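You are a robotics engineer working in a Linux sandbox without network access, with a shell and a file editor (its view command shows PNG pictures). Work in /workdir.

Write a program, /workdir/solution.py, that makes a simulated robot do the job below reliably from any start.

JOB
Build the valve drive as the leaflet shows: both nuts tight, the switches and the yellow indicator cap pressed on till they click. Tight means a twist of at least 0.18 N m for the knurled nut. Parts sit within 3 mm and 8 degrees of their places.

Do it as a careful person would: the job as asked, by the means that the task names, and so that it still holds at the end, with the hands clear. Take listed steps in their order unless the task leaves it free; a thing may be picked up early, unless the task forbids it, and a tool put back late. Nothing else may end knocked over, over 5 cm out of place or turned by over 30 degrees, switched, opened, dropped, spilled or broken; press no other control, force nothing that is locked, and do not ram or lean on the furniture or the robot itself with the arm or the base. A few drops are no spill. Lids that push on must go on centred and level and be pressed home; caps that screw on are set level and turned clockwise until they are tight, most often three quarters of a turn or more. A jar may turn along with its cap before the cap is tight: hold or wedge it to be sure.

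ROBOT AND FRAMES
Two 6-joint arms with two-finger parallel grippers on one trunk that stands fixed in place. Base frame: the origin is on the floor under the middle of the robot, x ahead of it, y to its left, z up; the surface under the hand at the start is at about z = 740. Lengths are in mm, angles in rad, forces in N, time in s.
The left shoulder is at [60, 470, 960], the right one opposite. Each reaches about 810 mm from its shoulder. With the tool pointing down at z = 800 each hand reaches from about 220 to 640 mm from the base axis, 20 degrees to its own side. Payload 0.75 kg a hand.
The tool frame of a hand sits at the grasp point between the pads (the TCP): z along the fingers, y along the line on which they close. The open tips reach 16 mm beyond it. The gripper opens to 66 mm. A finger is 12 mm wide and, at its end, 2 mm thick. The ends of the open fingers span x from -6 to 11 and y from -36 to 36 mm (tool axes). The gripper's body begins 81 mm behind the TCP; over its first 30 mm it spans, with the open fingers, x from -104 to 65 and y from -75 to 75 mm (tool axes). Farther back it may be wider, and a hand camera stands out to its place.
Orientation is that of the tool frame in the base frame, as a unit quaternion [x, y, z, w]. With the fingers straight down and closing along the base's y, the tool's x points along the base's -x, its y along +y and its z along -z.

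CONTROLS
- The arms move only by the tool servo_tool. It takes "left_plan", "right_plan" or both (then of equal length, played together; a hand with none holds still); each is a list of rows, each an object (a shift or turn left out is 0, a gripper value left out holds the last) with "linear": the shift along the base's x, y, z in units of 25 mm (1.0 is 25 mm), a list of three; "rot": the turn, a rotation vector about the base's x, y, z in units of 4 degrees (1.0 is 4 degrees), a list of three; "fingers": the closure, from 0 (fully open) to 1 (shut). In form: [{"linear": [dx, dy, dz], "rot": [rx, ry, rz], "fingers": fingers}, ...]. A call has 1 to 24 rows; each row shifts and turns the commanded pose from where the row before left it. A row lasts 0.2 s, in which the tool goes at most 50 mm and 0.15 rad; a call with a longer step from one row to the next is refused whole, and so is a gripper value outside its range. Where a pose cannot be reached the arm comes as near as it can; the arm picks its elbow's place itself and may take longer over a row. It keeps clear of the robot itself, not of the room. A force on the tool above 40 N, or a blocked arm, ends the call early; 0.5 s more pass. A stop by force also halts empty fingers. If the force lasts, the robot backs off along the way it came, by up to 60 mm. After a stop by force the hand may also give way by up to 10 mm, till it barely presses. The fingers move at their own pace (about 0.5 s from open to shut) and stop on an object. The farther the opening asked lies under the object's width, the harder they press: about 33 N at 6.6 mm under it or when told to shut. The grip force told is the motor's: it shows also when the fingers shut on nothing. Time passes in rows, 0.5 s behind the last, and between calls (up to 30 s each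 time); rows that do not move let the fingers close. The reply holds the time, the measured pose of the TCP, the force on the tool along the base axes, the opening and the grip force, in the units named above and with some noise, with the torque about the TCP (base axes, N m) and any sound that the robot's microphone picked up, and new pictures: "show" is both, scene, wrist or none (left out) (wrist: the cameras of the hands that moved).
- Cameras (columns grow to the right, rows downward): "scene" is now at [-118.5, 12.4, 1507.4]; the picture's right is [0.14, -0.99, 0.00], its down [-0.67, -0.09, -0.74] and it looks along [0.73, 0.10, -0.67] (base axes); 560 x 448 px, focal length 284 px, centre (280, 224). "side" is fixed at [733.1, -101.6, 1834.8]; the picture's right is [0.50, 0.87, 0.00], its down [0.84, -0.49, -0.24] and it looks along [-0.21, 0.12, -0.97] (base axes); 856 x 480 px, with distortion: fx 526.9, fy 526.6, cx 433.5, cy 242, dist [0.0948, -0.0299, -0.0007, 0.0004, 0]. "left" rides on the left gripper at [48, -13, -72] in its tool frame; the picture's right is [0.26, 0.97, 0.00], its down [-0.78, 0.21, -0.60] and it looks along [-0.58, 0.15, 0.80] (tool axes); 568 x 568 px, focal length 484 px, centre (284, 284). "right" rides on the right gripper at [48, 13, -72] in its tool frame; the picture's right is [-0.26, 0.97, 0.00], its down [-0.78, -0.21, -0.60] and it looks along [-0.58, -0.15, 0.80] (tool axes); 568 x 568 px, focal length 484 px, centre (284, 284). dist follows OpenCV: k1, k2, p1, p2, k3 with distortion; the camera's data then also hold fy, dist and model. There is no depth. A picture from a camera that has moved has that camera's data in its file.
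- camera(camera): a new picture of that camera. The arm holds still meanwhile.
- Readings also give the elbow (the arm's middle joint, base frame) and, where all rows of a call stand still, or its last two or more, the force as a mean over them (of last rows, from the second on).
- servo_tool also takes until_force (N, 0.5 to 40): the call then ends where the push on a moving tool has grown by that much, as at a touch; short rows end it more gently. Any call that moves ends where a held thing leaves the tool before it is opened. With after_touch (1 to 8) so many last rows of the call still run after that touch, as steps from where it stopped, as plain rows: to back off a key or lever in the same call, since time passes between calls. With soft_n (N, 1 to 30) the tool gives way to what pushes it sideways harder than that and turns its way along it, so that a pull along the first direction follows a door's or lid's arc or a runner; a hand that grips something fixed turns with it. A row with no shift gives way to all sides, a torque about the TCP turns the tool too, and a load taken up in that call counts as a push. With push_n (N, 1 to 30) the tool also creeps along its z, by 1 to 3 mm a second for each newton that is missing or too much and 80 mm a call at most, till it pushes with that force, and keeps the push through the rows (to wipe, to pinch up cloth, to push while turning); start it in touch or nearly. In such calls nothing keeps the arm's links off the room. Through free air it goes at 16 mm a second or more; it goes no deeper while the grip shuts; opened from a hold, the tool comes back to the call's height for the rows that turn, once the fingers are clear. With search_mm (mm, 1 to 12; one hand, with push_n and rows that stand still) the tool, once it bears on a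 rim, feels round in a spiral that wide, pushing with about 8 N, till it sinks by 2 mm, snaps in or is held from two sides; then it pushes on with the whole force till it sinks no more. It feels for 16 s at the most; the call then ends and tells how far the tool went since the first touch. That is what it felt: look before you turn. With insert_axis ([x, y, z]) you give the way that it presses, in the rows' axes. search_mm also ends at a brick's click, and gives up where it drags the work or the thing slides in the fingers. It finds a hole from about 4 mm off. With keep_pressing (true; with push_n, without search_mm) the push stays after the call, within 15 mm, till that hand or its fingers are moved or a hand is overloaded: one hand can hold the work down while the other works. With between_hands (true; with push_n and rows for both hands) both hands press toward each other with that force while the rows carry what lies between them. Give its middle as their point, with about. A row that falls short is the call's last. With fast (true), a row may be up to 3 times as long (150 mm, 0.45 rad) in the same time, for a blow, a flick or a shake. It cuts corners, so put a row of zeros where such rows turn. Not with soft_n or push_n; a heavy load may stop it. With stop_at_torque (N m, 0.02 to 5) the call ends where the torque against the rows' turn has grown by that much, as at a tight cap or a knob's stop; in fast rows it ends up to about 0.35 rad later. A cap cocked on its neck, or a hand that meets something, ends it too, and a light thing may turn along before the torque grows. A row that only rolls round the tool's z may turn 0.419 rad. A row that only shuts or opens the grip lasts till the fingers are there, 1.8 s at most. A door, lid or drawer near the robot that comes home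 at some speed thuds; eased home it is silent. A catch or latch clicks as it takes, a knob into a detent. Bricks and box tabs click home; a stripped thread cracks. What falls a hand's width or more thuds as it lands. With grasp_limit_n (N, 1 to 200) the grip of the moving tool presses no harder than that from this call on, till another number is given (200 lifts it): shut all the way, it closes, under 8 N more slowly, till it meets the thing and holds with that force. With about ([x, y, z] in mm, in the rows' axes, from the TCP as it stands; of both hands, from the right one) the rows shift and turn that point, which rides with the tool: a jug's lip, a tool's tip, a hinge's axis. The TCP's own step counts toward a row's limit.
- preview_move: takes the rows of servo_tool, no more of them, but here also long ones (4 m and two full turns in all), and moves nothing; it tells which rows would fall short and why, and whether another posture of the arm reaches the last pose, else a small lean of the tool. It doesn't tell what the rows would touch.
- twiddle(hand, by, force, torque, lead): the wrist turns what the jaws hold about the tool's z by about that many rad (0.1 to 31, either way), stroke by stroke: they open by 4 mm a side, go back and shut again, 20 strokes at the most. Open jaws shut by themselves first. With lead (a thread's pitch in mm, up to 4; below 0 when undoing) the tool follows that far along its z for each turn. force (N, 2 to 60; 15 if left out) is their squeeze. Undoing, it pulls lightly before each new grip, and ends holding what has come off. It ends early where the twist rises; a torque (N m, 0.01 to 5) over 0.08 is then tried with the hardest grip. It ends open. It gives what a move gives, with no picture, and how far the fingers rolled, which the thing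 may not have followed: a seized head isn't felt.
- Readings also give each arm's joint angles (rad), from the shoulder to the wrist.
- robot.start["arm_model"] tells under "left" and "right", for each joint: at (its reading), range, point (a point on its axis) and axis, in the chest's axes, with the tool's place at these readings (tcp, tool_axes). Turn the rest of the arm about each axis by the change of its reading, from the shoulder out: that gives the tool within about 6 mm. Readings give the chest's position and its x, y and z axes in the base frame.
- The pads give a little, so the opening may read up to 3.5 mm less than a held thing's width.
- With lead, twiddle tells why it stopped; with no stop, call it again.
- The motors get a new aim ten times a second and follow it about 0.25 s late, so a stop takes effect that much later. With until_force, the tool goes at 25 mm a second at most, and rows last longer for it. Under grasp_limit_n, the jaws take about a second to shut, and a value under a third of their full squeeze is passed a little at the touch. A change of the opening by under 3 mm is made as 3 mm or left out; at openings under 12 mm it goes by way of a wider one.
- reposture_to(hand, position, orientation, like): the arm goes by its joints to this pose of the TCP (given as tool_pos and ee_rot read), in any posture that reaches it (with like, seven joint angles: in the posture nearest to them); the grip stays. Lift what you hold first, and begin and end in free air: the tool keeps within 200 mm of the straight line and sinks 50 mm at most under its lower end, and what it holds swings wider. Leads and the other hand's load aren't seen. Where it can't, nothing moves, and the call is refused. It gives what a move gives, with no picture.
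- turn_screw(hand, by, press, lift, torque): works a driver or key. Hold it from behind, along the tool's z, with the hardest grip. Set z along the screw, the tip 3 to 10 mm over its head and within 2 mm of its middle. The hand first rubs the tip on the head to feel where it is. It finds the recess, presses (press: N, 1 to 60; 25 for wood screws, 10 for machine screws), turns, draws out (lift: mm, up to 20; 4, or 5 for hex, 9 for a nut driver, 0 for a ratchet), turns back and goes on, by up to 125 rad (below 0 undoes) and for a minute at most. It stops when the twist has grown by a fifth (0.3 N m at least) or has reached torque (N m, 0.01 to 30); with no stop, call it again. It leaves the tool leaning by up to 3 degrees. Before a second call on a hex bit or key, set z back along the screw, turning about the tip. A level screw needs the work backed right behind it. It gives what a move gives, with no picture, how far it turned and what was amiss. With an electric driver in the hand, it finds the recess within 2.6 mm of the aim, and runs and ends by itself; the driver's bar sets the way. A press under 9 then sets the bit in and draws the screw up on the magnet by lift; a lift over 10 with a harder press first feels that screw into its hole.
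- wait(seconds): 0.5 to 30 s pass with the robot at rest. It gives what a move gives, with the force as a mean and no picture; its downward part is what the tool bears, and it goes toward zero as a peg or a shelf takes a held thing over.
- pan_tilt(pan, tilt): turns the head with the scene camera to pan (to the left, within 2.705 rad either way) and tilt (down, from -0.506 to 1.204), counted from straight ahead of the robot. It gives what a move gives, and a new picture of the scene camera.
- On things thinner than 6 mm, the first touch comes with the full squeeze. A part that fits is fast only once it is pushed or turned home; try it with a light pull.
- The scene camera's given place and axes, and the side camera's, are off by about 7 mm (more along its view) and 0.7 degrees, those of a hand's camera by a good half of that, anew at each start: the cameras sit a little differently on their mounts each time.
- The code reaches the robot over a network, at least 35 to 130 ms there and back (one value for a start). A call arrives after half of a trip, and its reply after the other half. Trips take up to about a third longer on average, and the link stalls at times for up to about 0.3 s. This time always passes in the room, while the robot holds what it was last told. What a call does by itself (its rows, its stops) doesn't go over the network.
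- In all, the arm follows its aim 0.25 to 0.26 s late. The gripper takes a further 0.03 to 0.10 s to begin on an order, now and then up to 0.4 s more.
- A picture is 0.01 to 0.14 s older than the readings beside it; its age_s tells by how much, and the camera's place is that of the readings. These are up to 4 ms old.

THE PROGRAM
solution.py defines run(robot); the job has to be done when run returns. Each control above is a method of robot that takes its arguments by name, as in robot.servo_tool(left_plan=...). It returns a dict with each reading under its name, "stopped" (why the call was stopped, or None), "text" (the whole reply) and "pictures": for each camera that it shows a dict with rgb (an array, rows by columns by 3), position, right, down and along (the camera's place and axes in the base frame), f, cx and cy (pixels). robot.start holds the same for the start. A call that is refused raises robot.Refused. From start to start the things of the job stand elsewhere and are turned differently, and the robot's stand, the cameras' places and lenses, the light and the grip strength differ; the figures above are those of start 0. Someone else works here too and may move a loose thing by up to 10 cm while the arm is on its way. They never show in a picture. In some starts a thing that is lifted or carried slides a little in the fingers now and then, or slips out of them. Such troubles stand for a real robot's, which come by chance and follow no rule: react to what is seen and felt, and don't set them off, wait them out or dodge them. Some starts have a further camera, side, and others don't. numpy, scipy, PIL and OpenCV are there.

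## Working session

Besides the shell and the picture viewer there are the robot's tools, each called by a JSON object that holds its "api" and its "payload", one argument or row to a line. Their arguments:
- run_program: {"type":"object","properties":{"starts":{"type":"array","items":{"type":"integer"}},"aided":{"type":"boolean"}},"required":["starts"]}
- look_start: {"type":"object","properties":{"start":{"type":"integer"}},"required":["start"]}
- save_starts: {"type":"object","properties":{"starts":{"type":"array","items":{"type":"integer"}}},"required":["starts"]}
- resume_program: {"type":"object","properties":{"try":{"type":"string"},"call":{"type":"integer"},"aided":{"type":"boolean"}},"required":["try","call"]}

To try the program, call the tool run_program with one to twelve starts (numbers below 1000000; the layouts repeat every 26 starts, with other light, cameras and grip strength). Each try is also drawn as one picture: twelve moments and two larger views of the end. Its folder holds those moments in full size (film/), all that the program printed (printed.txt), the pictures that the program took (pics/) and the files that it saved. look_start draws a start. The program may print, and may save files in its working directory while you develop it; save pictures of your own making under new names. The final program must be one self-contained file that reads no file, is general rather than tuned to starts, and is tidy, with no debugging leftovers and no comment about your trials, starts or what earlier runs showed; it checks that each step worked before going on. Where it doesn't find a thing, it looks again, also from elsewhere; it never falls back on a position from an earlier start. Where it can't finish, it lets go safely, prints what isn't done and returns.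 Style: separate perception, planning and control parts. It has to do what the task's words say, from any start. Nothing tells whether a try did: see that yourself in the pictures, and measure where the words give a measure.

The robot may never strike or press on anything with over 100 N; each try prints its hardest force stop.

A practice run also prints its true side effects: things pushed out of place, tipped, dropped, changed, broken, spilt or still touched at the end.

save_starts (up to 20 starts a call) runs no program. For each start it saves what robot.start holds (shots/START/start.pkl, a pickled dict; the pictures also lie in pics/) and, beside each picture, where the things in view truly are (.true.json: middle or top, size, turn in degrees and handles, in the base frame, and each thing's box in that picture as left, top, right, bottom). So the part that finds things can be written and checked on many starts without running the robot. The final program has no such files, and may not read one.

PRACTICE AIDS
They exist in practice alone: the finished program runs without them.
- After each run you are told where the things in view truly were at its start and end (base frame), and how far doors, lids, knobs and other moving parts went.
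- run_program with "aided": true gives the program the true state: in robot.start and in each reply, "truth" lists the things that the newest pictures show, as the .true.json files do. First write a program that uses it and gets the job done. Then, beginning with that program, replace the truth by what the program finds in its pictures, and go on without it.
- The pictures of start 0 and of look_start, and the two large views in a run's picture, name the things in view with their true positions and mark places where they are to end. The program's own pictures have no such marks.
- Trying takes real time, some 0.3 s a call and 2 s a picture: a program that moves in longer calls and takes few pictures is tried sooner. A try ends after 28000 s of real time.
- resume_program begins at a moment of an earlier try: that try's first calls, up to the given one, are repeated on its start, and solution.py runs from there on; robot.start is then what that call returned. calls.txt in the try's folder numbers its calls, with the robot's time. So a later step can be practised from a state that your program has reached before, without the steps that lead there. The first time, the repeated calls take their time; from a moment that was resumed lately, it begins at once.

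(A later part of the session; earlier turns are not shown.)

```bash
cd /workdir; cat src/s10_geometry.py src/s20_models.py src/s22_job.py src/s25_kinematics.py
```

```text
import copy
import functools
import itertools

import cv2
import numpy as np
from scipy.optimize import least_squares
from scipy.spatial import ConvexHull
from scipy.spatial.transform import Rotation

# =====================================================================================
# Geometry: poses are 4 x 4 matrices, lengths are mm, angles are rad
# =====================================================================================

DEG = np.pi / 180
X, Y, Z = np.eye(3)


def rot_x(a):
    c, s = np.cos(a), np.sin(a)
    return np.array([[1, 0, 0], [0, c, -s], [0, s, c]])


def rot_y(a):
    c, s = np.cos(a), np.sin(a)
    return np.array([[c, 0, s], [0, 1, 0], [-s, 0, c]])


def rot_z(a):
    c, s = np.cos(a), np.sin(a)
    return np.array([[c, -s, 0], [s, c, 0], [0, 0, 1]])


def rot(vector):
    return cv2.Rodrigues(np.asarray(vector, float))[0]


def rotvec(R):
    return Rotation.from_matrix(R).as_rotvec()


def pose(p=(0, 0, 0), R=None):
    T = np.eye(4)
    T[:3, 3] = p
    if R is not None:
        T[:3, :3] = R
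    return T


def inv(T):
    return pose(-T[:3, :3].T @ T[:3, 3], T[:3, :3].T)


def apply(T, points):
    return np.asarray(points, float) @ T[:3, :3].T + T[:3, 3]


def nudged(T, step):
    """T shifted by step[:3] and turned about its own origin by step[3:] (parent's axes)."""
    return pose(T[:3, 3] + step[:3], rot(step[3:]) @ T[:3, :3])


def shifted(T, shift):
    return pose(T[:3, 3] + shift, T[:3, :3])


def turned(T, vector, centre):
    """T turned by a rotation vector about a point."""
    R = rot(vector)
    return pose(centre + R @ (T[:3, 3] - centre), R @ T[:3, :3])


def gap(goal, T):
    """The step that nudges T onto goal."""
    return np.r_[goal[:3, 3] - T[:3, 3], rotvec(goal[:3, :3] @ T[:3, :3].T)]


def norm(v):
    return float(np.linalg.norm(v))


def unit(v):
    return v / max(norm(v), 1e-9)


def wrap(angle, period=2 * np.pi):
    return (angle + period / 2) % period - period / 2


def heading(v):
    return float(np.arctan2(v[1], v[0]))


def angle_between(a, b):
    return float(np.arccos(np.clip(unit(a) @ unit(b), -1, 1)))


def shortest_turn(a, b):
    """Rotation vector that takes direction a to direction b."""
    return unit(np.cross(a, b)) * angle_between(a, b)


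def skew(v):
    return np.array([[0, -v[2], v[1]], [v[2], 0, -v[0]], [-v[1], v[0], 0]])


class Body:
    """A rigid shape: convex solids that hide and collide, and edges that show in pictures."""

    def __init__(self):
        self.cylinders = np.zeros((0, 5))    # x, y, radius, bottom, top
        self.hulls = []                      # (corners, planes)
        self.outlines = np.zeros((0, 6))     # cylinders whose sides show, and their weight
        self.points = np.zeros((0, 3))
        self.tangents = np.zeros((0, 3))
        self.weights = np.zeros(0)

    def edge(self, points, tangents, weight):
        if weight:
            self.points = np.vstack([self.points, points])
            self.tangents = np.vstack([self.tangents, np.broadcast_to(tangents, points.shape)])
            self.weights = np.r_[self.weights, np.full(len(points), float(weight))]
        return self

    def line(self, a, b, count, weight=1.0):
        a, b = np.array(a, float), np.array(b, float)
        along = (np.arange(count)[:, None] + 0.5) / count
        return self.edge(a + along * (b - a), unit(b - a), weight)

    def circle(self, x, y, z, radius, count=32, weight=1.0, arc=(0, 2 * np.pi)):
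        a = arc[0] + (arc[1] - arc[0]) * (np.arange(count) + 0.5) / count
        c, s, o = np.cos(a), np.sin(a), np.zeros(count)
        return self.edge(np.c_[x + radius * c, y + radius * s, z + o], np.c_[-s, c, o], weight)

    def cylinder(self, x, y, radius, bottom, top, sides=1.0):
        self.cylinders = np.vstack([self.cylinders, [x, y, radius, bottom, top]])
        if sides:
            self.outlines = np.vstack([self.outlines, [x, y, radius, bottom, top, sides]])
        return self

    def hull(self, corners):
        corners = np.array(corners, float)
        planes = np.unique(ConvexHull(corners).equations.round(5), axis=0)
        self.hulls.append((corners, planes))
        return self

    def box(self, xs, ys, zs):
        return self.hull(list(itertools.product(xs, ys, zs)))

    def rectangle(self, xs, ys, z, counts, weight=1.0):
        for y in ys:
            self.line((xs[0], y, z), (xs[1], y, z), counts[0], weight)
        for x in xs:
            self.line((x, ys[0], z), (x, ys[1], z), counts[1], weight)
        return self

    def add(self, other, T, weight=1.0):
        """Join another body at pose T, which has to keep its cylinders upright."""
        def moved(rows):
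            rows = rows.copy()
            rows[:, :2] = rows[:, :2] @ T[:2, :2].T + T[:2, 3]
            rows[:, 3:5] += T[2, 3]
            return rows
        self.cylinders = np.vstack([self.cylinders, moved(other.cylinders)])
        for corners, planes in other.hulls:
            self.hulls.append((apply(T, corners), planes @ inv(T)))
        if weight:
            self.outlines = np.vstack([self.outlines, moved(other.outlines) * [1, 1, 1, 1, 1, weight]])
            self.points = np.vstack([self.points, apply(T, other.points)])
            self.tangents = np.vstack([self.tangents, other.tangents @ T[:3, :3].T])
            self.weights = np.r_[self.weights, other.weights * weight]
        return self

    def corners(self):
        """Points whose convex hull holds all solids."""
        a = np.arange(8) * np.pi / 4
        rings = [np.c_[x + 1.08 * radius * np.cos(a), y + 1.08 * radius * np.sin(a), np.full(8, z)]
                 for x, y, radius, bottom, top in self.cylinders for z in (bottom, top)]
        return np.vstack(rings + [corners for corners, _ in self.hulls])

    def edges(self, eye, per_side=8):
        """All edge samples as seen from eye, with the sides of the cylinders."""
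        x, y, radius, bottom, top, weight = self.outlines.T
        away = np.hypot(eye[0] - x, eye[1] - y)
        half = np.arccos(np.clip(radius / np.maximum(away, 1e-6), 0, 1))
        angle = np.arctan2(eye[1] - y, eye[0] - x)[:, None] + half[:, None] * [-1, 1]
        sides = np.empty((len(x), 2, per_side, 3))
        sides[..., 0] = (x[:, None] + radius[:, None] * np.cos(angle))[..., None]
        sides[..., 1] = (y[:, None] + radius[:, None] * np.sin(angle))[..., None]
        along = (np.arange(per_side) + 1) / (per_side + 1)
        sides[..., 2] = (bottom[:, None] + (top - bottom)[:, None] * along)[:, None]
        weight = np.repeat(weight * (away > 1.5 * radius), 2 * per_side)
        sides = sides.reshape(-1, 3)
        return (np.vstack([self.points, sides]),
                np.vstack([self.tangents, np.tile(Z, (len(sides), 1))]),
                np.r_[self.weights, weight])

    def hides(self, points, eye, margin=-0.15):
        """Which of the points lie behind the solids, grown by margin, as seen from eye."""
        ray = eye - points
        ray[np.abs(ray) < 1e-9] = 1e-9
        hidden = np.zeros(len(points), bool)
        if len(self.cylinders):
            x, y, radius, bottom, top = self.cylinders.T
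            ox, oy = points[:, :1] - x, points[:, 1:2] - y
            a = ray[:, :1] ** 2 + ray[:, 1:2] ** 2
            b = (ox * ray[:, :1] + oy * ray[:, 1:2]) / a
            root = np.sqrt(np.maximum(b * b - (ox * ox + oy * oy - (radius + margin) ** 2) / a, 0))
            low = (bottom - margin - points[:, 2:]) / ray[:, 2:]
            high = (top + margin - points[:, 2:]) / ray[:, 2:]
            enter = np.maximum(np.maximum(-b - root, np.minimum(low, high)), 0)
            leave = np.minimum(np.minimum(-b + root, np.maximum(low, high)), 1)
            hidden |= (leave > enter).any(1)
        for _, planes in self.hulls:
            height = points @ planes[:, :3].T + planes[:, 3] - margin
            rate = ray @ planes[:, :3].T
            cross = -height / np.where(np.abs(rate) < 1e-9, 1e-9, rate)
            enter = np.where(rate <= -1e-9, cross, 0).max(1)
            leave = np.where(rate > -1e-9, cross, 1).min(1)
            hidden |= np.minimum(leave, 1) > np.maximum(enter, 0)
        return hidden

    def distance(self, points):
        """Signed distance of points from the solids (a lower bound near the corners of hulls)."""
        nearest = np.full(points.shape[:-1], np.inf)
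        if len(self.cylinders):
            x, y, radius, bottom, top = self.cylinders.T
            out = np.hypot(points[..., :1] - x, points[..., 1:2] - y) - radius
            up = np.maximum(bottom - points[..., 2:], points[..., 2:] - top)
            apart = np.hypot(np.maximum(out, 0), np.maximum(up, 0))
            nearest = (apart + np.minimum(np.maximum(out, up), 0)).min(-1)
        for _, planes in self.hulls:
            nearest = np.minimum(nearest, (points @ planes[:, :3].T + planes[:, 3]).max(-1))
        return nearest
from s10_geometry import *  # LINK

# =====================================================================================
# Shapes of the gripper, the casting and the parts
# =====================================================================================

HANDS = ("left", "right")
SIDE = {"left": -1, "right": 1}
FULL_OPENING = 66.0
TIP = np.array([4.2, 0.0, 16.0])         # middle of the fingertips in the tool frame


def nominal_mount(hand):
    along = unit(np.array([-0.5766, -0.1529 * SIDE[hand], 0.8026]))
    right = unit(np.cross(along, Z))
    return pose([48.3, 12.94 * SIDE[hand], -72.0], np.c_[right, np.cross(along, right), along])


def finger_point(side, opening, x, back, out=0.0):
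    """A point of a finger, back mm behind its tip and out mm outside its inner face."""
    return (x, side * (opening / 2 + 0.088 * back + out), TIP[2] - back)


def fingers_body(opening):
    body = Body()
    for side in (-1, 1):
        def at(x, back, out=0.0):
            return finger_point(side, opening, x, back, out)
        body.line(at(9.2, 0), at(-0.8, 0), 8, 1.5)
        body.line(at(-0.8, 0), at(-17.8, 50), 24)
        body.line(at(9.2, 0), at(19.2, 50), 16, 0.5)
        body.line(at(9.2, 0, 1.6), at(19.2, 50, 18.6), 24)
        body.line(at(3.1, 18), at(8.8, 46), 12, 0.5)
        body.line(at(3.1, 18), at(-6.6, 46), 12, 0.5)
    return body


def finger_solids(opening):
    body = Body()
    for side in (-1, 1):
        def section(xs, back, thick):
            return [finger_point(side, opening, x, back, out) for x in xs for out in (0, thick)]
        body.hull(section((-0.8, 9.2), 0, 1.6) + section((-26.3, 24.2), 75, 27))
        body.hull(section((10, 21.5), 59, 23) + section((10, 29), 64, 26)
                  + section((10, 33), 72, 28) + section((10, 33), 85, 28))
    return body


@functools.lru_cache(64)
def gripper_points(hand, opening):
    """Points on the skin of the fingers and of the gripper's body (tool frame)."""
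    fingers, body = [], []
    for side in (-1, 1):
        for back in (0, 3, 7, 12, 18, 25, 33, 42, 52, 62, 72):
            across = np.linspace(-0.8 - 0.34 * back, 9.2 + 0.2 * back + 9 * (back > 65), 3 + back // 20)
            fingers += [finger_point(side, opening, x, back, out)
                        for x in across for out in (0, 1.6 + 0.34 * back)]
    rail = (-24, 34), (-75, 75), (-104, -80)
    camera = (38, 64), (13 * SIDE[hand] - 13, 13 * SIDE[hand] + 13), (-97, -71)
    bracket = (-108, -58), (-26, 26), (-140, -99)
    for xs, ys, zs in (rail, camera, bracket):
        grid = [np.linspace(a, b, int((b - a) / 13) + 1) for a, b in (xs, ys)]
        body += [(x, y, z) for x in grid[0] for y in grid[1] for z in zs if z == zs[1] or x in xs or y in ys]
    return np.array(fingers), np.array(body)


# The casting's frame lies on the bench under its middle, with x toward the output wheel.
BENCH_Z = 740.0
DECK = 24.0
MOTOR_X, PIN_X, BUSH_X, POST_X = -55.0, (-34.0, -10.0, 17.0), 47.0, (-96.0, 96.0)
SHOULDERS = (45.0, 52.0, 59.0)
RING_TOP, PIN_TOP, BUSH_TOP, POST_TOP = 29.0, 81.0, 65.0, 95.0
TRAY_FLOOR, TRAY_RIM, PLATE = 5.0, 9.0, 4.8
SWITCH_X, SWITCH_Y = 13.0, 16.3
LABEL_X, LABEL_Y = (-85.0, -25.3), (-20.3, -13.9)


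def casting_body():
    body = Body()
    body.box((-124.6, 124.6), (-54.7, 54.7), (0, 13.3))
    body.rectangle((-124.6, 124.6), (-54.7, 54.7), 13.3, (50, 24))
    body.box((-111.1, 111.1), (-33.7, 33.7), (13.3, 22.5))
    body.rectangle((-111.1, 111.1), (-33.7, 33.7), 22.5, (44, 14), 0.7)
    for x, y in itertools.product((-76, 76), (-26, 26)):
        body.circle(x, y, DECK + 0.65, 3.5, 16, 1.5)
    body.cylinder(MOTOR_X, 0, 16, 22.5, RING_TOP, 0)
    body.circle(MOTOR_X, 0, 28.7, 15.6, 40, 0.7).circle(MOTOR_X, 0, DECK, 16, 40, 0.5)
    for x, shoulder in zip(PIN_X, SHOULDERS):
        body.cylinder(x, 0, 4, 22.5, shoulder - 0.2).cylinder(x, 0, 2.5, shoulder - 0.2, PIN_TOP - 2)
        body.circle(x, 0, shoulder - 0.2, 4, 12).circle(x, 0, DECK, 4, 12)
        body.circle(x, 0, PIN_TOP - 2, 2.5, 10, 0.5)
    body.cylinder(BUSH_X, 0, 10.5, 22.5, 53.5).cylinder(BUSH_X, 0, 7.4, 53.5, BUSH_TOP)
    body.circle(BUSH_X, 0, BUSH_TOP, 7.4, 24).circle(BUSH_X, 0, BUSH_TOP, 4.9, 24)
    body.circle(BUSH_X, 0, 53.5, 7.4, 24).circle(BUSH_X, 0, 53.5, 10.5, 24, 0.5)
    body.circle(BUSH_X, 0, DECK, 10.5, 24)
    for x in POST_X:
        body.cylinder(x, 0, 3.8, 22.5, POST_TOP - 1)
        body.circle(x, 0, DECK, 3.8, 12).circle(x, 0, POST_TOP - 1.2, 3.8, 12, 0.5)
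    return body


def tray_body(side):
    """The rim and the rests of a tray; its floor is left out."""
    body = Body()
    for s in (-1, 1):
        body.box((s * 101, s * 105), (-119, 119), (0, 9)).box((-105, 105), (s * 115, s * 119), (0, 9))
        if side == "right":
            xs, ys = (37, 89), (s * 67, s * 75)
            body.box(xs, ys, (0, 14.5)).rectangle(xs, ys, 14.5, (12, 2))
    if side == "left":
        body.cylinder(67, -79, 8.4, 0, 20.4).circle(67, -79, 20.4, 8.4, 16).circle(67, -79, 20.4, 5.5, 16)
    body.rectangle((-105, 105), (-119, 119), 9, (36, 40))
    return body.rectangle((-101, 101), (-115, 115), 9, (24, 26), 0.4)


def leaflet_body():
    """The sheet on its stand: x points away from the reader, the origin is under its lower edge."""
    def at(y, up):
        return up * np.sin(30 * DEG), y, up * np.cos(30 * DEG)
    body = Body().hull([at(y, up) for y in (-210, 210) for up in (0, 297)] + [(160, -210, 0), (160, 210, 0)])
    for y in (-210, 210):
        body.line(at(y, 0), at(y, 297), 30)
    return body.line(at(-210, 0), at(210, 0), 40).line(at(-210, 297), at(210, 297), 40)


def toothed(body, count, z):
    """Add the upper edges of a ring of module 1 teeth."""
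    radius = count / 2
    for k in range(count):
        def at(out, aside):
            return rot_z(2 * np.pi * k / count) @ [radius + out, aside, z]
        body.line(at(1.05, -0.35), at(1.05, 0.35), 1, 0.7)
        for s in (-1, 1):
            body.line(at(-0.6, s * (radius - 0.6) / radius), at(0.8, s * 0.5), 1)
    return body


def motor_body():
    body = Body().cylinder(0, 0, 14, 0, 19, 0.5).cylinder(0, 0, 6, 19, 29, 0).circle(0, 0, 29.2, 1.4, 10)
    for z in (8.8, 15.2, 18.7):
        body.circle(0, 0, z, 13.95, 40)
    return toothed(body.circle(0, 0, 19, 13.4, 40, 0.4), 12, 29)


def gear_body(teeth):
    body = Body().cylinder(0, 0, teeth / 2 - 0.5, 0, 5.8, 0).cylinder(0, 0, 6, 5.8, 15, 0)
    return toothed(body.circle(0, 0, 15, 2.55, 20, 2), teeth, 5.8)


def wheel_body():
    body = Body().cylinder(0, 0, 4.5, 0, 24, 0.5).cylinder(0, 0, 23.5, 24, 29.8, 0)
    body.cylinder(0, 0, 5.05, 29.8, 67.8, 2).circle(0, 0, 69, 3.85, 20).circle(0, 0, 29.8, 5.05, 20)
    return toothed(body, 48, 29.8)


def sleeve_body():
    body = Body().cylinder(0, 0, 9.1, 0, 52, 2).circle(0, 0, 0, 9.1).circle(0, 0, 52, 9.1)
    return body.circle(0, 0, 52, 5.5, 20, 0.5).circle(0, 0, 51.9, 4.1, 20, 0.7)


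def plate_body():
    xs, ys = (-110, 110), (-26.05, 26.05)
    body = Body().box(xs, ys, (0, PLATE)).rectangle(xs, ys, PLATE, (60, 16)).rectangle(xs, ys, 0, (60, 16), 0.5)
    for x, radius in zip(POST_X + PIN_X + (BUSH_X,), (4.3, 4.3, 2.95, 2.95, 2.95, 5.5)):
        body.circle(x, 0, PLATE, radius, 20, 1.5)
    for x, y in itertools.product((SWITCH_X - 9, SWITCH_X + 9), (-SWITCH_Y, SWITCH_Y)):
        body.cylinder(x, y, 1.4, PLATE, 12, 0.7).circle(x, y, PLATE, 1.4, 8, 0.5)
    return body.rectangle(LABEL_X, LABEL_Y, PLATE + 0.1, (24, 5))


def nut_body():
    body = Body().cylinder(0, 0, 12.6, 0, 14, 0.5).circle(0, 0, 14, 12.35, 48)
    return body.circle(0, 0, 14, 4.3, 24).circle(0, 0, 0.2, 12.7, 48, 0.4)


def switch_body():
    xs, ys, button = (-13.75, 13.75), (-5.7, 5.7), ((-3.9, 3.9), (-2.45, 2.45))
    body = Body().box(xs, ys, (0, 16.7)).box(*button, (16.7, 18.8))
    for z, weight in ((0, 1), (9, 0.5), (16.7, 1)):
        body.rectangle(xs, ys, z, (14, 6), weight)
    for x, y in itertools.product(xs, ys):
        body.line((x, y, 0), (x, y, 16.7), 9)
    return body.rectangle(*button, 16.7, (6, 4)).rectangle(*button, 18.8, (6, 4))


def cam_body():
    """The nose points along -y."""
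    body = Body().cylinder(0, 0, 11.5, 0, 9).cylinder(0, -10.7, 5, 0, 9)
    for z, weight in ((9, 1), (0, 0.7)):
        body.circle(0, 0, z, 11.5, 40, weight, (-65 * DEG, 245 * DEG))
        body.circle(0, -10.7, z, 5, 14, weight, (175 * DEG, 365 * DEG))
    return body.circle(0, 0, 9, 6.3, 20, 0.4).circle(0, 0, 8.9, 5.15, 24)


def cap_body():
    body = Body().cylinder(0, 0, 13, 0, 12.5).cylinder(0, 0, 11, 12.5, 15, 0).circle(0, 0, 0, 13, 40)
    body.circle(0, 0, 12.5, 13, 40, 0.7).circle(0, 0, 15, 11, 40, 0.5)
    return body.rectangle((-10, 10), (-1.35, 1.35), 15.1, (14, 3))
from s20_models import *  # LINK

# =====================================================================================
# The job: the kinds of part, how each can be held, and the leaflet's steps
# =====================================================================================


def annulus(z, radius, bore):
    a = np.arange(36) * 2.4
    r = np.linspace(bore + 0.25 * (radius - bore), radius - 0.2 * (radius - bore), 36)
    return np.c_[r * np.cos(a), r * np.sin(a), np.full(36, z)]


def lattice(xs, ys, zs):
    return np.array(list(itertools.product(xs, ys, zs)), float)


class Kind:
    """A kind of part. Its frame is under its middle, with z up as it is fitted."""

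    def __init__(self, name, body, side, copies, holds, face, colour, yaw_period=0.0, marks=None):
        self.name, self.body = name, body
        self.side = side                 # the tray that it lies on or near
        self.copies = copies             # turns about z that leave it the same; 0 for a round part
        self.holds = holds               # (azimuths, width, places for the fingertips from best to worst)
        self.face = face                 # (height, radius, bore) of its most telling round face
        self.colour = colour
        self.marks = marks or [(colour, annulus(*face))]      # (colour, points that show it)
        self.yaw_period = yaw_period     # of the teeth, or of the whole outline
        corners = body.corners()
        self.height = float(corners[:, 2].max())
        self.radius = float(np.linalg.norm(corners[:, :2], axis=1).max())


def all_round(width, *heights):
    return [([0], width, [(0, 0, z) for z in heights])]


def gear_kind(name, teeth, colour):
    return Kind(name, gear_body(teeth), "left", 0, all_round(11, 7.5), (5.8, teeth / 2 - 1, 3), colour,
                2 * np.pi / teeth)


def cam_kind(colour):
    azimuths = [a + turn for a in (-8, 0, 8, 57, 65, 75, 90, 105, 115, 123) for turn in (0, 180)]
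    holds = [([a], 27.2 if abs(wrap(a, 180)) < 30 else 23, [(0, -2.1 * (abs(wrap(a, 180)) < 30), z) for z in (2.2, 4.8)])
             for a in azimuths]
    return Kind(colour + " cam", cam_body(), "right", 1, holds, (9, 11.5, 6.3), colour, 2 * np.pi)


MOTOR = Kind("motor", motor_body(), "left", 0, all_round(28, 8.5, 12), (29, 6, 1.5), "brass", np.pi / 6)
GEARS = gear_kind("white gear", 30, "white"), gear_kind("yellow gear", 36, "yellow"), gear_kind("red gear", 42, "red")
WHEEL = Kind("output wheel", wheel_body(), "left", 0, all_round(10, 35, 46, 58), (29.8, 23, 6), "black", np.pi / 24)
SLEEVE = Kind("sleeve", sleeve_body(), "left", 0, all_round(18, 30, 42), (52, 9, 5), "beige")
TOP_PLATE = Kind("top plate", plate_body(), "right", 1,
                 [([0, 180], 52, [(x, 0, z) for z in (-2.5, 1.2) for x in (0, -12, 12, -26, 26)])], None, "teal",
                 marks=[("teal", lattice(range(-83, -26, 4), (-19.5, -14.7), [PLATE]))])
NUT = Kind("nut", nut_body(), "right", 0, all_round(26, 3.5, 7), (14, 12.3, 4.6), "brass")
SWITCH = Kind("switch", switch_body(), "right", 2, [([0], 12, [(0, 0, 8)]), ([90], 28, [(0, 0, 8)])], (11, 8, 0), "black",
              marks=[("black", np.vstack([lattice((-10, -7, 7, 10), (-5.7, 5.7), (4, 8, 12)),
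                                          lattice((-11, -8, 8, 11), (-3, 3), (0, 16.7))])),
                     ("orange", np.vstack([lattice((-2, 0, 2), (-1, 1), [18.8]), lattice((-2, 0, 2), (-2.45, 2.45), [17.9])]))])
CAMS = cam_kind("green"), cam_kind("orange")
CAP = Kind("indicator cap", cap_body(), "right", 2, [(range(0, 180, 15), 26, [(0, 0, 3.5), (0, 0, 6.5)])],
           (15, 11.5, 0), "yellow", np.pi)


class Step:
    """One part of the leaflet: its seat on the casting, and the heights at which it meets a guide."""

    def __init__(self, kind, x, y, z, *entries, proud=0.0):
        self.kind, self.seat, self.entries = kind, pose([x, y, z]), entries
        self.rest = shifted(self.seat, proud * Z)      # where it lies till it is screwed or pressed home

    def holds(self, T):
        """Whether a part at this pose (casting's frame) is in its place, fastened or not."""
        yaw = wrap(heading(T[:3, 0]), 2 * np.pi / self.kind.copies) if self.kind.copies else 0.0
        return (norm(T[:2, 3] - self.seat[:2, 3]) < 2.5 and self.seat[2, 3] - 3 < T[2, 3] < self.rest[2, 3] + 2.5
                and angle_between(T[:3, 2], Z) < 5 * DEG and abs(yaw) < 5.5 * DEG)


PLATE_Z = DECK + 52
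PLATE_TOP = PLATE_Z + PLATE
SHAFT_TOP = 110.5
THREAD_PITCH, NUT_WIDTH = 1.25, 24.5
STEPS = ([Step(MOTOR, MOTOR_X, 0, DECK, RING_TOP)]
         + [Step(gear, x, 0, z, PIN_TOP + 1) for gear, x, z in zip(GEARS, PIN_X, SHOULDERS)]
         + [Step(WHEEL, BUSH_X, 0, SHAFT_TOP - 69, BUSH_TOP)]
         + [Step(SLEEVE, x, 0, DECK, POST_TOP) for x in POST_X]
         + [Step(TOP_PLATE, 0, 0, PLATE_Z, SHAFT_TOP, POST_TOP)]
         + [Step(NUT, x, 0, PLATE_TOP, POST_TOP, proud=7.2) for x in POST_X]
         + [Step(SWITCH, SWITCH_X, y, PLATE_TOP, PLATE_Z + 13, proud=1.7) for y in (-SWITCH_Y, SWITCH_Y)]
         + [Step(cam, BUSH_X, 0, PLATE_TOP + 9 * i, SHAFT_TOP) for i, cam in enumerate(CAMS)]
         + [Step(CAP, BUSH_X, 0, PLATE_TOP + 19, SHAFT_TOP, proud=2.0)])
KINDS = list(dict.fromkeys(step.kind for step in STEPS))

# Parts that click home: the height of the face to press on, the fingers' opening, and the fingers' azimuths.
PRESSED = {SWITCH: (16.7, 14.0, [a + turn for a in (90, 78, 102, 66, 114) for turn in (0, 180)]),
           CAP: (15.0, 6.0, range(0, 360, 15))}
from s20_models import *  # LINK

# =====================================================================================
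# Kinematics of the arms (joints: base, shoulder, elbow, forearm roll, wrist pitch, wrist roll)
# =====================================================================================

SHOULDER = {"left": np.array([60.0, 470.0, 960.0]), "right": np.array([60.0, -470.0, 960.0])}
UPPER_ARM = np.array([60.0, 0.0, 300.0])
FOREARM, HAND_LENGTH = 300.0, 199.5
REACH = 598.0            # farthest useful distance of the wrist from the shoulder
STIFFNESS = np.array([72.0, 280.0, 240.0, 46.0, 95.0, 10.4]) * 1e3      # N mm / rad


def forward(hand, q, with_jacobian=False):
    side = SIDE[hand]
    base = rot_z(side * q[0])
    upper = base @ rot_y(q[1])
    fore = upper @ rot_y(q[2])
    rolled = fore @ rot_z(side * q[3])
    R = rolled @ rot_y(q[4]) @ rot_z(side * q[5])
    elbow = SHOULDER[hand] + upper @ UPPER_ARM
    wrist = elbow + FOREARM * fore[:, 2]
    T = pose(wrist + HAND_LENGTH * R[:, 2], R)
    if not with_jacobian:
        return T
    axes = np.array([side * Z, base[:, 1], base[:, 1], side * fore[:, 2], rolled[:, 1], side * R[:, 2]])
    pivots = np.array([SHOULDER[hand], SHOULDER[hand], elbow, wrist, wrist, wrist])
    return T, np.vstack([np.cross(axes, T[:3, 3] - pivots).T, axes.T])


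def wrist_of(hand, T):
    return T[..., :3, 3] - HAND_LENGTH * T[..., :3, 2] - SHOULDER[hand]


def inverse(hand, T):
    """Joint angles, elbow up, of one pose or a stack of them; out of reach the arm is stretched."""
    side, upper, offset = SIDE[hand], norm(UPPER_ARM), np.arctan2(UPPER_ARM[0], UPPER_ARM[2])
    x, y, z = np.moveaxis(wrist_of(hand, T), -1, 0)
    bend = np.arccos(np.clip((x * x + y * y + z * z - upper ** 2 - FOREARM ** 2) / (2 * upper * FOREARM), -1, 1))
    shoulder = np.arctan2(np.hypot(x, y), z) - offset
    shoulder = shoulder - np.arctan2(FOREARM * np.sin(bend), upper + FOREARM * np.cos(bend))
    base, pitch = np.arctan2(y, x)[..., None], (shoulder + bend + offset)[..., None]
    radial = np.cos(base) * T[..., 0, :3] + np.sin(base) * T[..., 1, :3]
    across = np.cos(base) * T[..., 1, :3] - np.sin(base) * T[..., 0, :3]
    below = np.cos(pitch) * radial - np.sin(pitch) * T[..., 2, :3]
    along = np.sin(pitch) * radial + np.cos(pitch) * T[..., 2, :3]
    return np.stack([side * base[..., 0], shoulder, bend + offset, side * np.arctan2(across[..., 2], below[..., 2]),
                     np.arccos(np.clip(along[..., 2], -1, 1)), side * np.arctan2(along[..., 1], -along[..., 0])], -1)


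def lag_of(q):
    """How far each joint's command has to lead it: for its sag, and either way for its friction."""
    upper, fore, hand = np.sin(np.cumsum(q[[1, 2, 4]]))
    sag = [0, -10.8 - 12.3 * upper - 4.6 * fore - 10.9 * hand, -0.8 - 1.1 * upper - 6 * fore + 9.5 * hand,
           0, 0.3 + 1.2 * hand, 0]
    friction = [0.5 + 3.3 * abs(upper), 9 + 10.5 * abs(upper), 6.9, 3.9, 2.6, 2.7]
    return np.array(sag) * 1e-3, np.array(friction) * 1e-3


def bearing(hand, point):
    return heading(point[:2] - SHOULDER[hand][:2])


def tool_axes(azimuth, lean=0.0):
    """Fingers down and leaning toward the azimuth, with the camera behind and below them."""
    return rot_z(azimuth) @ rot_y(np.pi - lean)


def strain(hand, T, offsets, limit):
    """0 for an easy posture, more near the arm's limits or its singular wrist, infinite beyond."""
    q = inverse(hand, T) - offsets
    reach = np.linalg.norm(wrist_of(hand, T), axis=-1)
    shares = np.stack([(reach - 575) / (REACH - 575), (q[..., 1] - 1.1) / 0.09, (q[..., 2] - 2.35) / 0.3,
                       (np.abs(q[..., 3]) - 0.8) / 1.0, (0.55 - q[..., 4]) / 0.3, (q[..., 4] - 1.85) / 0.25,
                       (np.abs(q[..., 5]) - 2.0) / 0.8])
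    return np.where(shares.max(0) <= limit, (np.maximum(shares, 0) ** 2).sum(0), np.inf)
```

```bash
cd /workdir; cat src/s30_tracking.py src/s35_calibration.py src/s38_room.py
```

```text
from s20_models import *  # LINK

# =====================================================================================
# Perception: fitting a known shape to the edges of a picture
# =====================================================================================

OPPONENT = np.array([[0.33, 0.34, 0.33], [0.8, -0.8, 0.0], [0.4, 0.4, -0.8]], np.float32)
EDGE_CONTRAST = 0.02     # slope of log brightness per pixel that counts as half an edge
DIRECTIONS = 8


class Picture:
    """One camera picture with its lens, its colour slopes and what is known to be in front."""

    def __init__(self, shot):
        self.rgb = np.asarray(shot["rgb"])
        self.height, self.width = self.rgb.shape[:2]
        self.focal = float(shot["f"])
        self.centre = np.array([shot["cx"], shot["cy"]], float) - 0.5
        axes = np.array([shot["right"], shot["down"], shot["along"]], float).T
        self.reading = pose(shot["position"], Rotation.from_matrix(axes).as_matrix())
        self.camera = self.reading       # best belief of the camera's pose in the room
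        self.hand = self.joints = self.grey = None      # of a hand's camera
        self.blockers = []               # (body, pose in the camera's frame, margin)
        smooth = cv2.GaussianBlur(self.rgb.astype(np.float32), (0, 0), 0.7)
        self.colour = np.log(smooth + 16) @ OPPONENT.T
        self.slope_u = cv2.Scharr(self.colour, cv2.CV_32F, 1, 0, scale=1 / 32)
        self.slope_v = cv2.Scharr(self.colour, cv2.CV_32F, 0, 1, scale=1 / 32)
        self._ridges = {}

    def screened(self, blockers):
        """The same picture with other things known to be in front."""
        other = copy.copy(self)
        other.blockers = blockers
        return other

    def project(self, points):
        return points[..., :2] / np.maximum(points[..., 2:], 1.0) * self.focal + self.centre

    def rays(self, pixels):
        flat = (np.asarray(pixels, float) - self.centre) / self.focal
        return np.concatenate([flat, np.ones(flat.shape[:-1] + (1,))], -1)

    def on_level(self, pixels, z):
        """Where the rays through these pixels meet a level plane of the room."""
        rays = self.rays(pixels) @ self.camera[:3, :3].T
        return self.camera[:3, 3] + rays * (z - self.camera[2, 3]) / np.minimum(rays[..., 2:], -0.05)

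    def spread(self, shift, turn):
        """Covariance in the camera's axes from standard deviations in the room's."""
        return spread_of(shift, turn, self.camera[:3, :3].T)

    def shows(self, points, border=3):
        """Which points (camera frame) are in the picture and not behind a blocker."""
        pixels = self.project(points)
        seen = (points[:, 2] > 20) & (pixels > border).all(1)
        seen &= (pixels < [self.width - 1 - border, self.height - 1 - border]).all(1)
        for body, T, margin in self.blockers:
            back = inv(T)
            seen[seen] = ~body.hides(apply(back, points[seen]), back[:3, 3], margin)
        return seen

    def sample(self, image, pixels):
        pixels = pixels.astype(np.float32)
        return cv2.remap(image, pixels[..., 0], pixels[..., 1], cv2.INTER_LINEAR,
                         borderMode=cv2.BORDER_REPLICATE)

    def profiles(self, pixels, normals, offsets):
        """Edge strength across each sample, for edges that run the expected way."""
        tangents = normals[:, ::-1] * [-1, 1]
        line = pixels[:, None] + offsets[None, :, None] * normals[:, None]
        du = sum(self.sample(self.slope_u, line + s * tangents[:, None]) for s in (-1, 0, 1)) / 3
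        dv = sum(self.sample(self.slope_v, line + s * tangents[:, None]) for s in (-1, 0, 1)) / 3
        nu, nv = normals[:, 0, None, None], normals[:, 1, None, None]
        across = np.linalg.norm(du * nu + dv * nv, axis=-1)
        along = np.linalg.norm(dv * nu - du * nv, axis=-1)
        return across, np.maximum(across - 1.2 * along, 0)

    def ridges(self, spread):
        """Per direction, how near each pixel is to an edge across that direction."""
        if not self._ridges:
            uu, vv = (self.slope_u ** 2).sum(-1), (self.slope_v ** 2).sum(-1)
            uv = (self.slope_u * self.slope_v).sum(-1)
            layers = []
            for a in np.arange(DIRECTIONS) * np.pi / DIRECTIONS:
                c, s = np.float32(np.cos(a)), np.float32(np.sin(a))
                across = np.maximum(c * c * uu + 2 * c * s * uv + s * s * vv, 0)
                along = np.maximum(uu + vv - across, 0)
                strength = np.maximum(np.sqrt(across) - 1.5 * np.sqrt(along) - 0.003, 0)
                layers.append(strength / (strength + EDGE_CONTRAST))
            self._ridges[0] = layers
        if spread not in self._ridges:
            disc = cv2.getStructuringElement(cv2.MORPH_ELLIPSE, (2 * spread - 1,) * 2)
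            layers = [cv2.GaussianBlur(cv2.dilate(layer, disc), (0, 0), 0.7 * spread)
                      for layer in self._ridges[0]]
            layers = np.array(layers)
            self._ridges[spread] = layers - 0.5 * layers.mean(0)
        return self._ridges[spread]


class Fit:
    """A body's pose in the camera's frame, what the edges tell of it, and how well they agree."""

    def __init__(self, T, information=None, agreement=0.0, support=0.0):
        self.pose = T
        self.information = np.zeros((6, 6)) if information is None else information
        self.agreement = agreement       # share of the expected edges that were found
        self.support = support           # their summed weight


def visible_edges(picture, body, T):
    """Index, camera-frame point, pixel, pixel normal and weight of each edge sample in view."""
    eye = inv(T)[:3, 3]
    points, tangents, weights = body.edges(eye)
    index = np.flatnonzero(weights > 0)
    index = index[picture.shows(apply(T, points[index]))]
    index = index[~body.hides(points[index], eye)]
    seen = apply(T, points[index])
    pixels = picture.project(seen)
    run = picture.project(seen + 0.01 * tangents[index] @ T[:3, :3].T) - pixels
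    normals = run[:, ::-1] * [1, -1] / np.maximum(np.linalg.norm(run, axis=1), 1e-9)[:, None]
    return index, seen, pixels, normals, weights[index]


def edge_candidates(picture, pixels, normals, reach, keep=4):
    """Offsets and strengths (0 to 1) of the clearest edges across each sample."""
    step = 0.5 if reach <= 5 else 1.0
    offsets = np.arange(-reach, reach + step / 2, step)
    across, clear = picture.profiles(pixels, normals, offsets)
    before, here, after = across[:, :-2], across[:, 1:-1], across[:, 2:]
    strength = np.maximum(clear[:, 1:-1] - 0.003, 0) * ((here >= before) & (here > after))
    place = offsets[1:-1] + 0.5 * step * (before - after) / np.minimum(before - 2 * here + after, -1e-9)
    best = np.argsort(-strength, axis=1)[:, :keep]
    strength = np.take_along_axis(strength, best, 1)
    place = np.where(strength > 0, np.take_along_axis(place, best, 1), 0)
    return place, strength / (strength + EDGE_CONTRAST)


def edge_jacobian(picture, seen, normals, origin):
    """Pixels that each sample moves along its normal per unit of a nudge."""
    scale = picture.focal / seen[:, 2]
    shift = np.c_[normals, -(normals * seen[:, :2]).sum(1) / seen[:, 2]] * scale[:, None]
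    return np.c_[shift, np.cross(seen - origin, shift)]


def refine(picture, body, T, expected, covariance, reaches=(8, 4, 3)):
    """Pull the pose T onto the picture's edges, held by a prior (expected, covariance)."""
    prior = np.linalg.inv(covariance)
    for reach in reaches:
        _, seen, pixels, normals, weights = visible_edges(picture, body, T)
        if len(seen) < 8:
            return Fit(expected)
        place, strength = edge_candidates(picture, pixels, normals, reach)
        J = edge_jacobian(picture, seen, normals, T[:3, 3])
        pull = prior @ gap(expected, T)
        step = np.zeros(6)
        for spread in np.geomspace(reach / 2, max(reach / 5, 0.7), 5):
            miss = place - (J @ step)[:, None]
            share = strength * np.exp(-0.5 * (miss / spread) ** 2)
            share /= share.sum(1, keepdims=True) + 0.15
            trust = weights / (2.0 * max(spread, 1.0) ** 2)
            information = (J.T * (trust * share.sum(1))) @ J
            step = np.linalg.solve(information + prior, J.T @ (trust * (share * place).sum(1)) + pull)
        T = nudged(T, step)
    near = np.exp(-0.5 * (place - (J @ step)[:, None]) ** 2)
    support = float(weights @ (np.minimum(2 * strength, 1) * near).max(1))
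    return Fit(T, information, support / weights.sum(), support)


def direction_layers(normals):
    return np.round(np.arctan2(normals[:, 1], normals[:, 0]) / np.pi * DIRECTIONS).astype(int) % DIRECTIONS


def search(picture, body, expected, covariance, rng, keep=3, count=1500):
    """Likely poses within the prior, found by drawing many and narrowing down on the best."""
    _, seen, _, normals, weights = visible_edges(picture, body, expected)
    if len(seen) < 8:
        return []
    some = rng.permutation(len(seen))[:250]
    arms, normals, weights = seen[some] - expected[:3, 3], normals[some], weights[some]
    layer = direction_layers(normals)
    root = np.linalg.cholesky(covariance)
    J = edge_jacobian(picture, seen[some], normals, expected[:3, 3])
    wander = np.sqrt(((J @ root) ** 2).sum(1).mean())
    arms = arms.astype(np.float32)

    def merit(draws, spread):
        steps = draws @ root.T
        turns = Rotation.from_rotvec(steps[:, 3:]).as_matrix().astype(np.float32)
        origins = (expected[:3, 3] + steps[:, None, :3]).astype(np.float32)
        pixels = picture.project(arms @ turns.transpose(0, 2, 1) + origins) + 0.5
        u = np.clip(pixels[..., 0], 0, picture.width - 1).astype(int)
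        v = np.clip(pixels[..., 1], 0, picture.height - 1).astype(int)
        return picture.ridges(spread)[layer, v, u] @ weights / weights.sum() - 0.002 * (draws ** 2).sum(1)

    # Draws are scattered most in the directions that move the edges least.
    moves, axes = np.linalg.eigh((J @ root).T @ (J @ root) / len(J))
    draws = np.vstack([np.zeros(6), rng.normal(size=(count, 6))])
    for spread in [s for s in (6, 6, 3, 3, 2) if s <= max(wander, 3)]:
        best = draws[np.argsort(-merit(draws, spread))[:40]]
        scatter = np.minimum(0.6 * spread / np.sqrt(np.maximum(moves, 1e-9)), 0.5)
        draws = np.vstack([best, np.repeat(best, 20, 0) + (rng.normal(size=(800, 6)) * scatter) @ axes.T])
    found = []
    for draw in draws[np.argsort(-merit(draws, 2))[:200]]:
        if all(np.sqrt(np.mean((J @ root @ (draw - other)) ** 2)) > 3 for other in found):
            found.append(draw)
            if len(found) == keep:
                break
    return [nudged(expected, root @ draw) for draw in found]


def locate(picture, body, expected, covariance, rng, keep=3):
    """The best fit of a body near its expected pose in the camera's frame."""
    prior = np.linalg.inv(covariance)

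    def merit(fit):
        off = gap(fit.pose, expected)
        return fit.agreement - 0.003 * off @ prior @ off
    starts = search(picture, body, expected, covariance, rng, keep)
    fits = [refine(picture, body, T, expected, covariance, (6, 3, 3)) for T in starts]
    return max(fits, key=merit, default=Fit(expected))


def spread_of(shift, turn, axes=np.eye(3)):
    """Covariance of a pose from its standard deviations along and about the given axes."""
    covariance = np.zeros((6, 6))
    covariance[:3, :3] = axes * (np.ones(3) * shift) ** 2 @ axes.T
    covariance[3:, 3:] = axes * (np.ones(3) * turn) ** 2 @ axes.T
    return covariance


def carried(covariance, lever):
    """Covariance of a point that lies at lever from the origin of an uncertain pose."""
    A = np.eye(6)
    A[:3, 3:] = -skew(lever)
    return A @ covariance @ A.T


def rotated(matrix, R):
    """A covariance or information matrix in other axes."""
    A = np.kron(np.eye(2), R)
    return A @ matrix @ A.T


def sweep(picture, body, centre, ranges, pitch, yaws, spread, keep=3):
    """The poses on a grid on the bench (room frame) at which the body's edges match best."""
    steps = np.array(list(itertools.product(*(np.arange(-r, r + 1, pitch) for r in ranges), [0])), np.float32)
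    to_camera, ridges, found = inv(picture.camera), picture.ridges(spread), []
    shifts = (steps @ to_camera[:3, :3].T).astype(np.float32)
    for yaw in yaws:
        T = pose([centre[0], centre[1], BENCH_Z], rot_z(yaw))
        _, seen, _, normals, weights = (a[::max(1, len(a) // 120)] for a in visible_edges(picture, body, to_camera @ T))
        if len(seen) < 20:
            continue
        pixels = picture.project(seen.astype(np.float32) + shifts[:, None]) + 0.5
        u = np.clip(pixels[..., 0], 0, picture.width - 1).astype(int)
        v = np.clip(pixels[..., 1], 0, picture.height - 1).astype(int)
        merits = ridges[direction_layers(normals), v, u] @ weights / weights.sum()
        found += [(merits[i], shifted(T, steps[i])) for i in np.argsort(-merits)[:3]]
    poses = []
    for _, T in sorted(found, key=lambda item: -item[0]):
        if len(poses) < keep and all(norm(gap(T, other) * [1, 1, 1, 0, 0, 100]) > 20 for other in poses):
            poses.append(T)
    return poses
from s25_kinematics import *  # LINK
from s30_tracking import *  # LINK

# =====================================================================================
# Perception: where the hands and their cameras truly are
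# =====================================================================================


class Calibration:
    """Kalman filter over the joints' zero errors, the camera mounts and the casting's place."""

    JOINTS = {"left": slice(0, 6), "right": slice(12, 18)}
    MOUNT = {"left": slice(6, 12), "right": slice(18, 24)}
    CASTING = slice(24, 27)
    PLAY = np.array([0.7, 0.7, 0.8, 1.5, 1.5, 1.2]) * 1e-3      # what differs from look to look

    def __init__(self):
        self.state = np.zeros(27)
        one_hand = [0.012, 0.008, 0.012, 0.04, 0.025, 0.06] + [3.5] * 3 + [0.35 * DEG] * 3
        self.covariance = np.diag(np.array(one_hand * 2 + [0, 0, 0]) ** 2)
        self.last_joints = {}

    def offsets(self, hand):
        return self.state[self.JOINTS[hand]]

    def mount(self, hand):
        return nudged(nominal_mount(hand), self.state[self.MOUNT[hand]])

    def tool(self, hand, joints):
        return forward(hand, joints + self.offsets(hand))

    def camera(self, hand, joints):
        return self.tool(hand, joints) @ self.mount(hand)

    def casting(self):
        x, y, yaw = self.state[self.CASTING]
        return pose([x, y, BENCH_Z], rot_z(yaw))

    def set_casting(self, T):
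        self.state[self.CASTING] = T[0, 3], T[1, 3], heading(T[:3, 0])
        self.loosen(25)

    def loosen(self, shift):
        """The casting stands free, and may have been pushed about this far."""
        self.covariance[self.CASTING, self.CASTING] += np.diag(np.array([shift, shift, shift / 180]) ** 2)

    def _linearised(self, predict):
        here, state = predict(), self.state
        J = np.zeros((6, len(state)))
        for i in range(len(state)):
            self.state = state.copy()
            self.state[i] += 1e-5
            J[:, i] = gap(predict(), here) / 1e-5
        self.state = state
        return here, J

    def _noise(self, hand, J):
        by_joints = J[:, self.JOINTS[hand]] * self.PLAY
        return by_joints @ by_joints.T + spread_of(0.15, 0.03 * DEG)

    def _in_camera(self, hand, joints, thing):
        return lambda: inv(self.camera(hand, joints)) @ thing()

    def expect(self, hand, joints, thing=None):
        """Pose and covariance in the hand's camera of a pose in the room (by default the casting)."""
        T, J = self._linearised(self._in_camera(hand, joints, self.casting if thing is None else lambda: thing))
        return T, J @ self.covariance @ J.T + self._noise(hand, J)

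    def _update(self, hand, predict, fit):
        before = self.state.copy()
        blur = np.linalg.inv(fit.information + np.linalg.inv(spread_of(100, 1.0)))
        for _ in range(3):
            T, J = self._linearised(predict)
            S = J @ self.covariance @ J.T + self._noise(hand, J) + blur
            gain = self.covariance @ J.T @ np.linalg.inv(S)
            self.state = before + gain @ (gap(fit.pose, T) + J @ (self.state - before))
        self.covariance = self.covariance - gain @ S @ gain.T
        self.covariance = (self.covariance + self.covariance.T) / 2

    def drift(self, hand, joints):
        """The zero errors change a little with the posture."""
        moved = norm((joints - self.last_joints.get(hand, joints))[:5])
        self.last_joints[hand] = joints
        block = self.JOINTS[hand]
        self.covariance[block, block] += np.diag(self.PLAY ** 2) * (0.03 + min(moved, 0.6))

    def saw_fingers(self, hand, fit):
        self._update(hand, lambda: inv(self.mount(hand)), fit)

    def saw_casting(self, hand, joints, fit):
        self._update(hand, self._in_camera(hand, joints, self.casting), fit)
from s22_job import *  # LINK
from s35_calibration import *  # LINK

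# =====================================================================================
# Perception: what is believed to stand on the bench
# =====================================================================================

FAR = 30.0               # clearances beyond this do not matter


class Thing:
    def __init__(self, body, T, kind=None, quality=0.0):
        self.body, self.pose, self.kind, self.quality = body, T, kind, quality
        self.corners = body.corners()
        self.fast = False                # screwed tight or clicked home

    @property
    def middle(self):
        return apply(self.pose, [0, 0, self.kind.height / 2])


class Room:
    """The casting with what is fitted to it, the trays, the leaflet and the loose parts."""

    def __init__(self, calibration):
        self.calibration = calibration
        self.assembly = casting_body()
        self.casting_found = False
        self.fitted = []
        self.trays = {}
        self.leaflet = None
        self.parts = []
        self.lost = {}                   # by kind, where a part that has gone was last

    def things(self):
        casting = Thing(self.assembly, self.calibration.casting()) if self.casting_found else None
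        return [thing for thing in (casting, self.leaflet, *self.trays.values(), *self.parts) if thing]

    def of_kind(self, kind):
        return [part for part in self.parts if part.kind is kind]

    def missing(self, kind):
        wanted = sum(step.kind is kind and step not in self.fitted for step in STEPS)
        return wanted - len(self.of_kind(kind))

    def note(self, found):
        """Take in a part that was seen, unless a better sighting claims its place or its kind is complete."""
        rivals = [part for part in self.parts if norm(part.middle - found.middle) < (60 if found.kind is TOP_PLATE else 13)
                  and (part.kind is TOP_PLATE) == (found.kind is TOP_PLATE)]
        if not rivals and self.missing(found.kind) <= 0:
            rivals = sorted(self.of_kind(found.kind), key=lambda part: part.quality)[:1] or [found]
        if all(part.quality < found.quality for part in rivals):
            self.parts = [part for part in self.parts if part not in rivals] + [found]

    def lose(self, part):
        self.parts.remove(part)
        self.lost[part.kind] = part.middle

    def on_casting(self, T):
        return inv(self.calibration.casting()) @ T

    def fit(self, step, part):
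        """The part has become one with the casting. Teeth and cams may turn, so their edges are not used."""
        self.parts.remove(part)
        self.fitted.append(step)
        self.assembly.add(part.body, step.seat, 0.0 if part.kind.yaw_period else 0.8)

    def floor(self, point):
        """Height of the bench or tray under a point."""
        for tray in self.trays.values():
            if (np.abs(apply(inv(tray.pose), [*point[:2], 0])[:2]) < [103, 117]).all():
                return BENCH_Z + TRAY_FLOOR
        return BENCH_Z

    def support(self, points):
        """Height of the highest bench, tray floor or tray rim under these points."""
        height = BENCH_Z
        for tray in self.trays.values():
            outside = (np.abs(apply(inv(tray.pose), points)[:, :2]) - [105, 119]).max(1)
            if outside.min() < 1:
                height = max(height, BENCH_Z + (TRAY_FLOOR if outside.max() < -5 else TRAY_RIM))
        return height

    def clearance(self, points, *without):
        """Distance of points from everything that stands up from the bench and the trays' floors."""
        flat = points.reshape(-1, 3)
        nearest = np.full(len(flat), FAR)
        x, y, z = np.ascontiguousarray(flat.T)
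        for thing in self.things():
            if thing in without:
                continue
            corners = apply(thing.pose, thing.corners)
            low, high = corners.min(0) - FAR, corners.max(0) + FAR
            near = np.flatnonzero((z < high[2]) & (x > low[0]) & (x < high[0]) & (y > low[1]) & (y < high[1]))
            for some in np.split(near, range(20000, len(near), 20000)):
                distance = thing.body.distance(apply(inv(thing.pose), flat[some]))
                nearest[some] = np.minimum(nearest[some], distance - 6 * (thing is self.leaflet))
        return nearest.reshape(points.shape[:-1])
```

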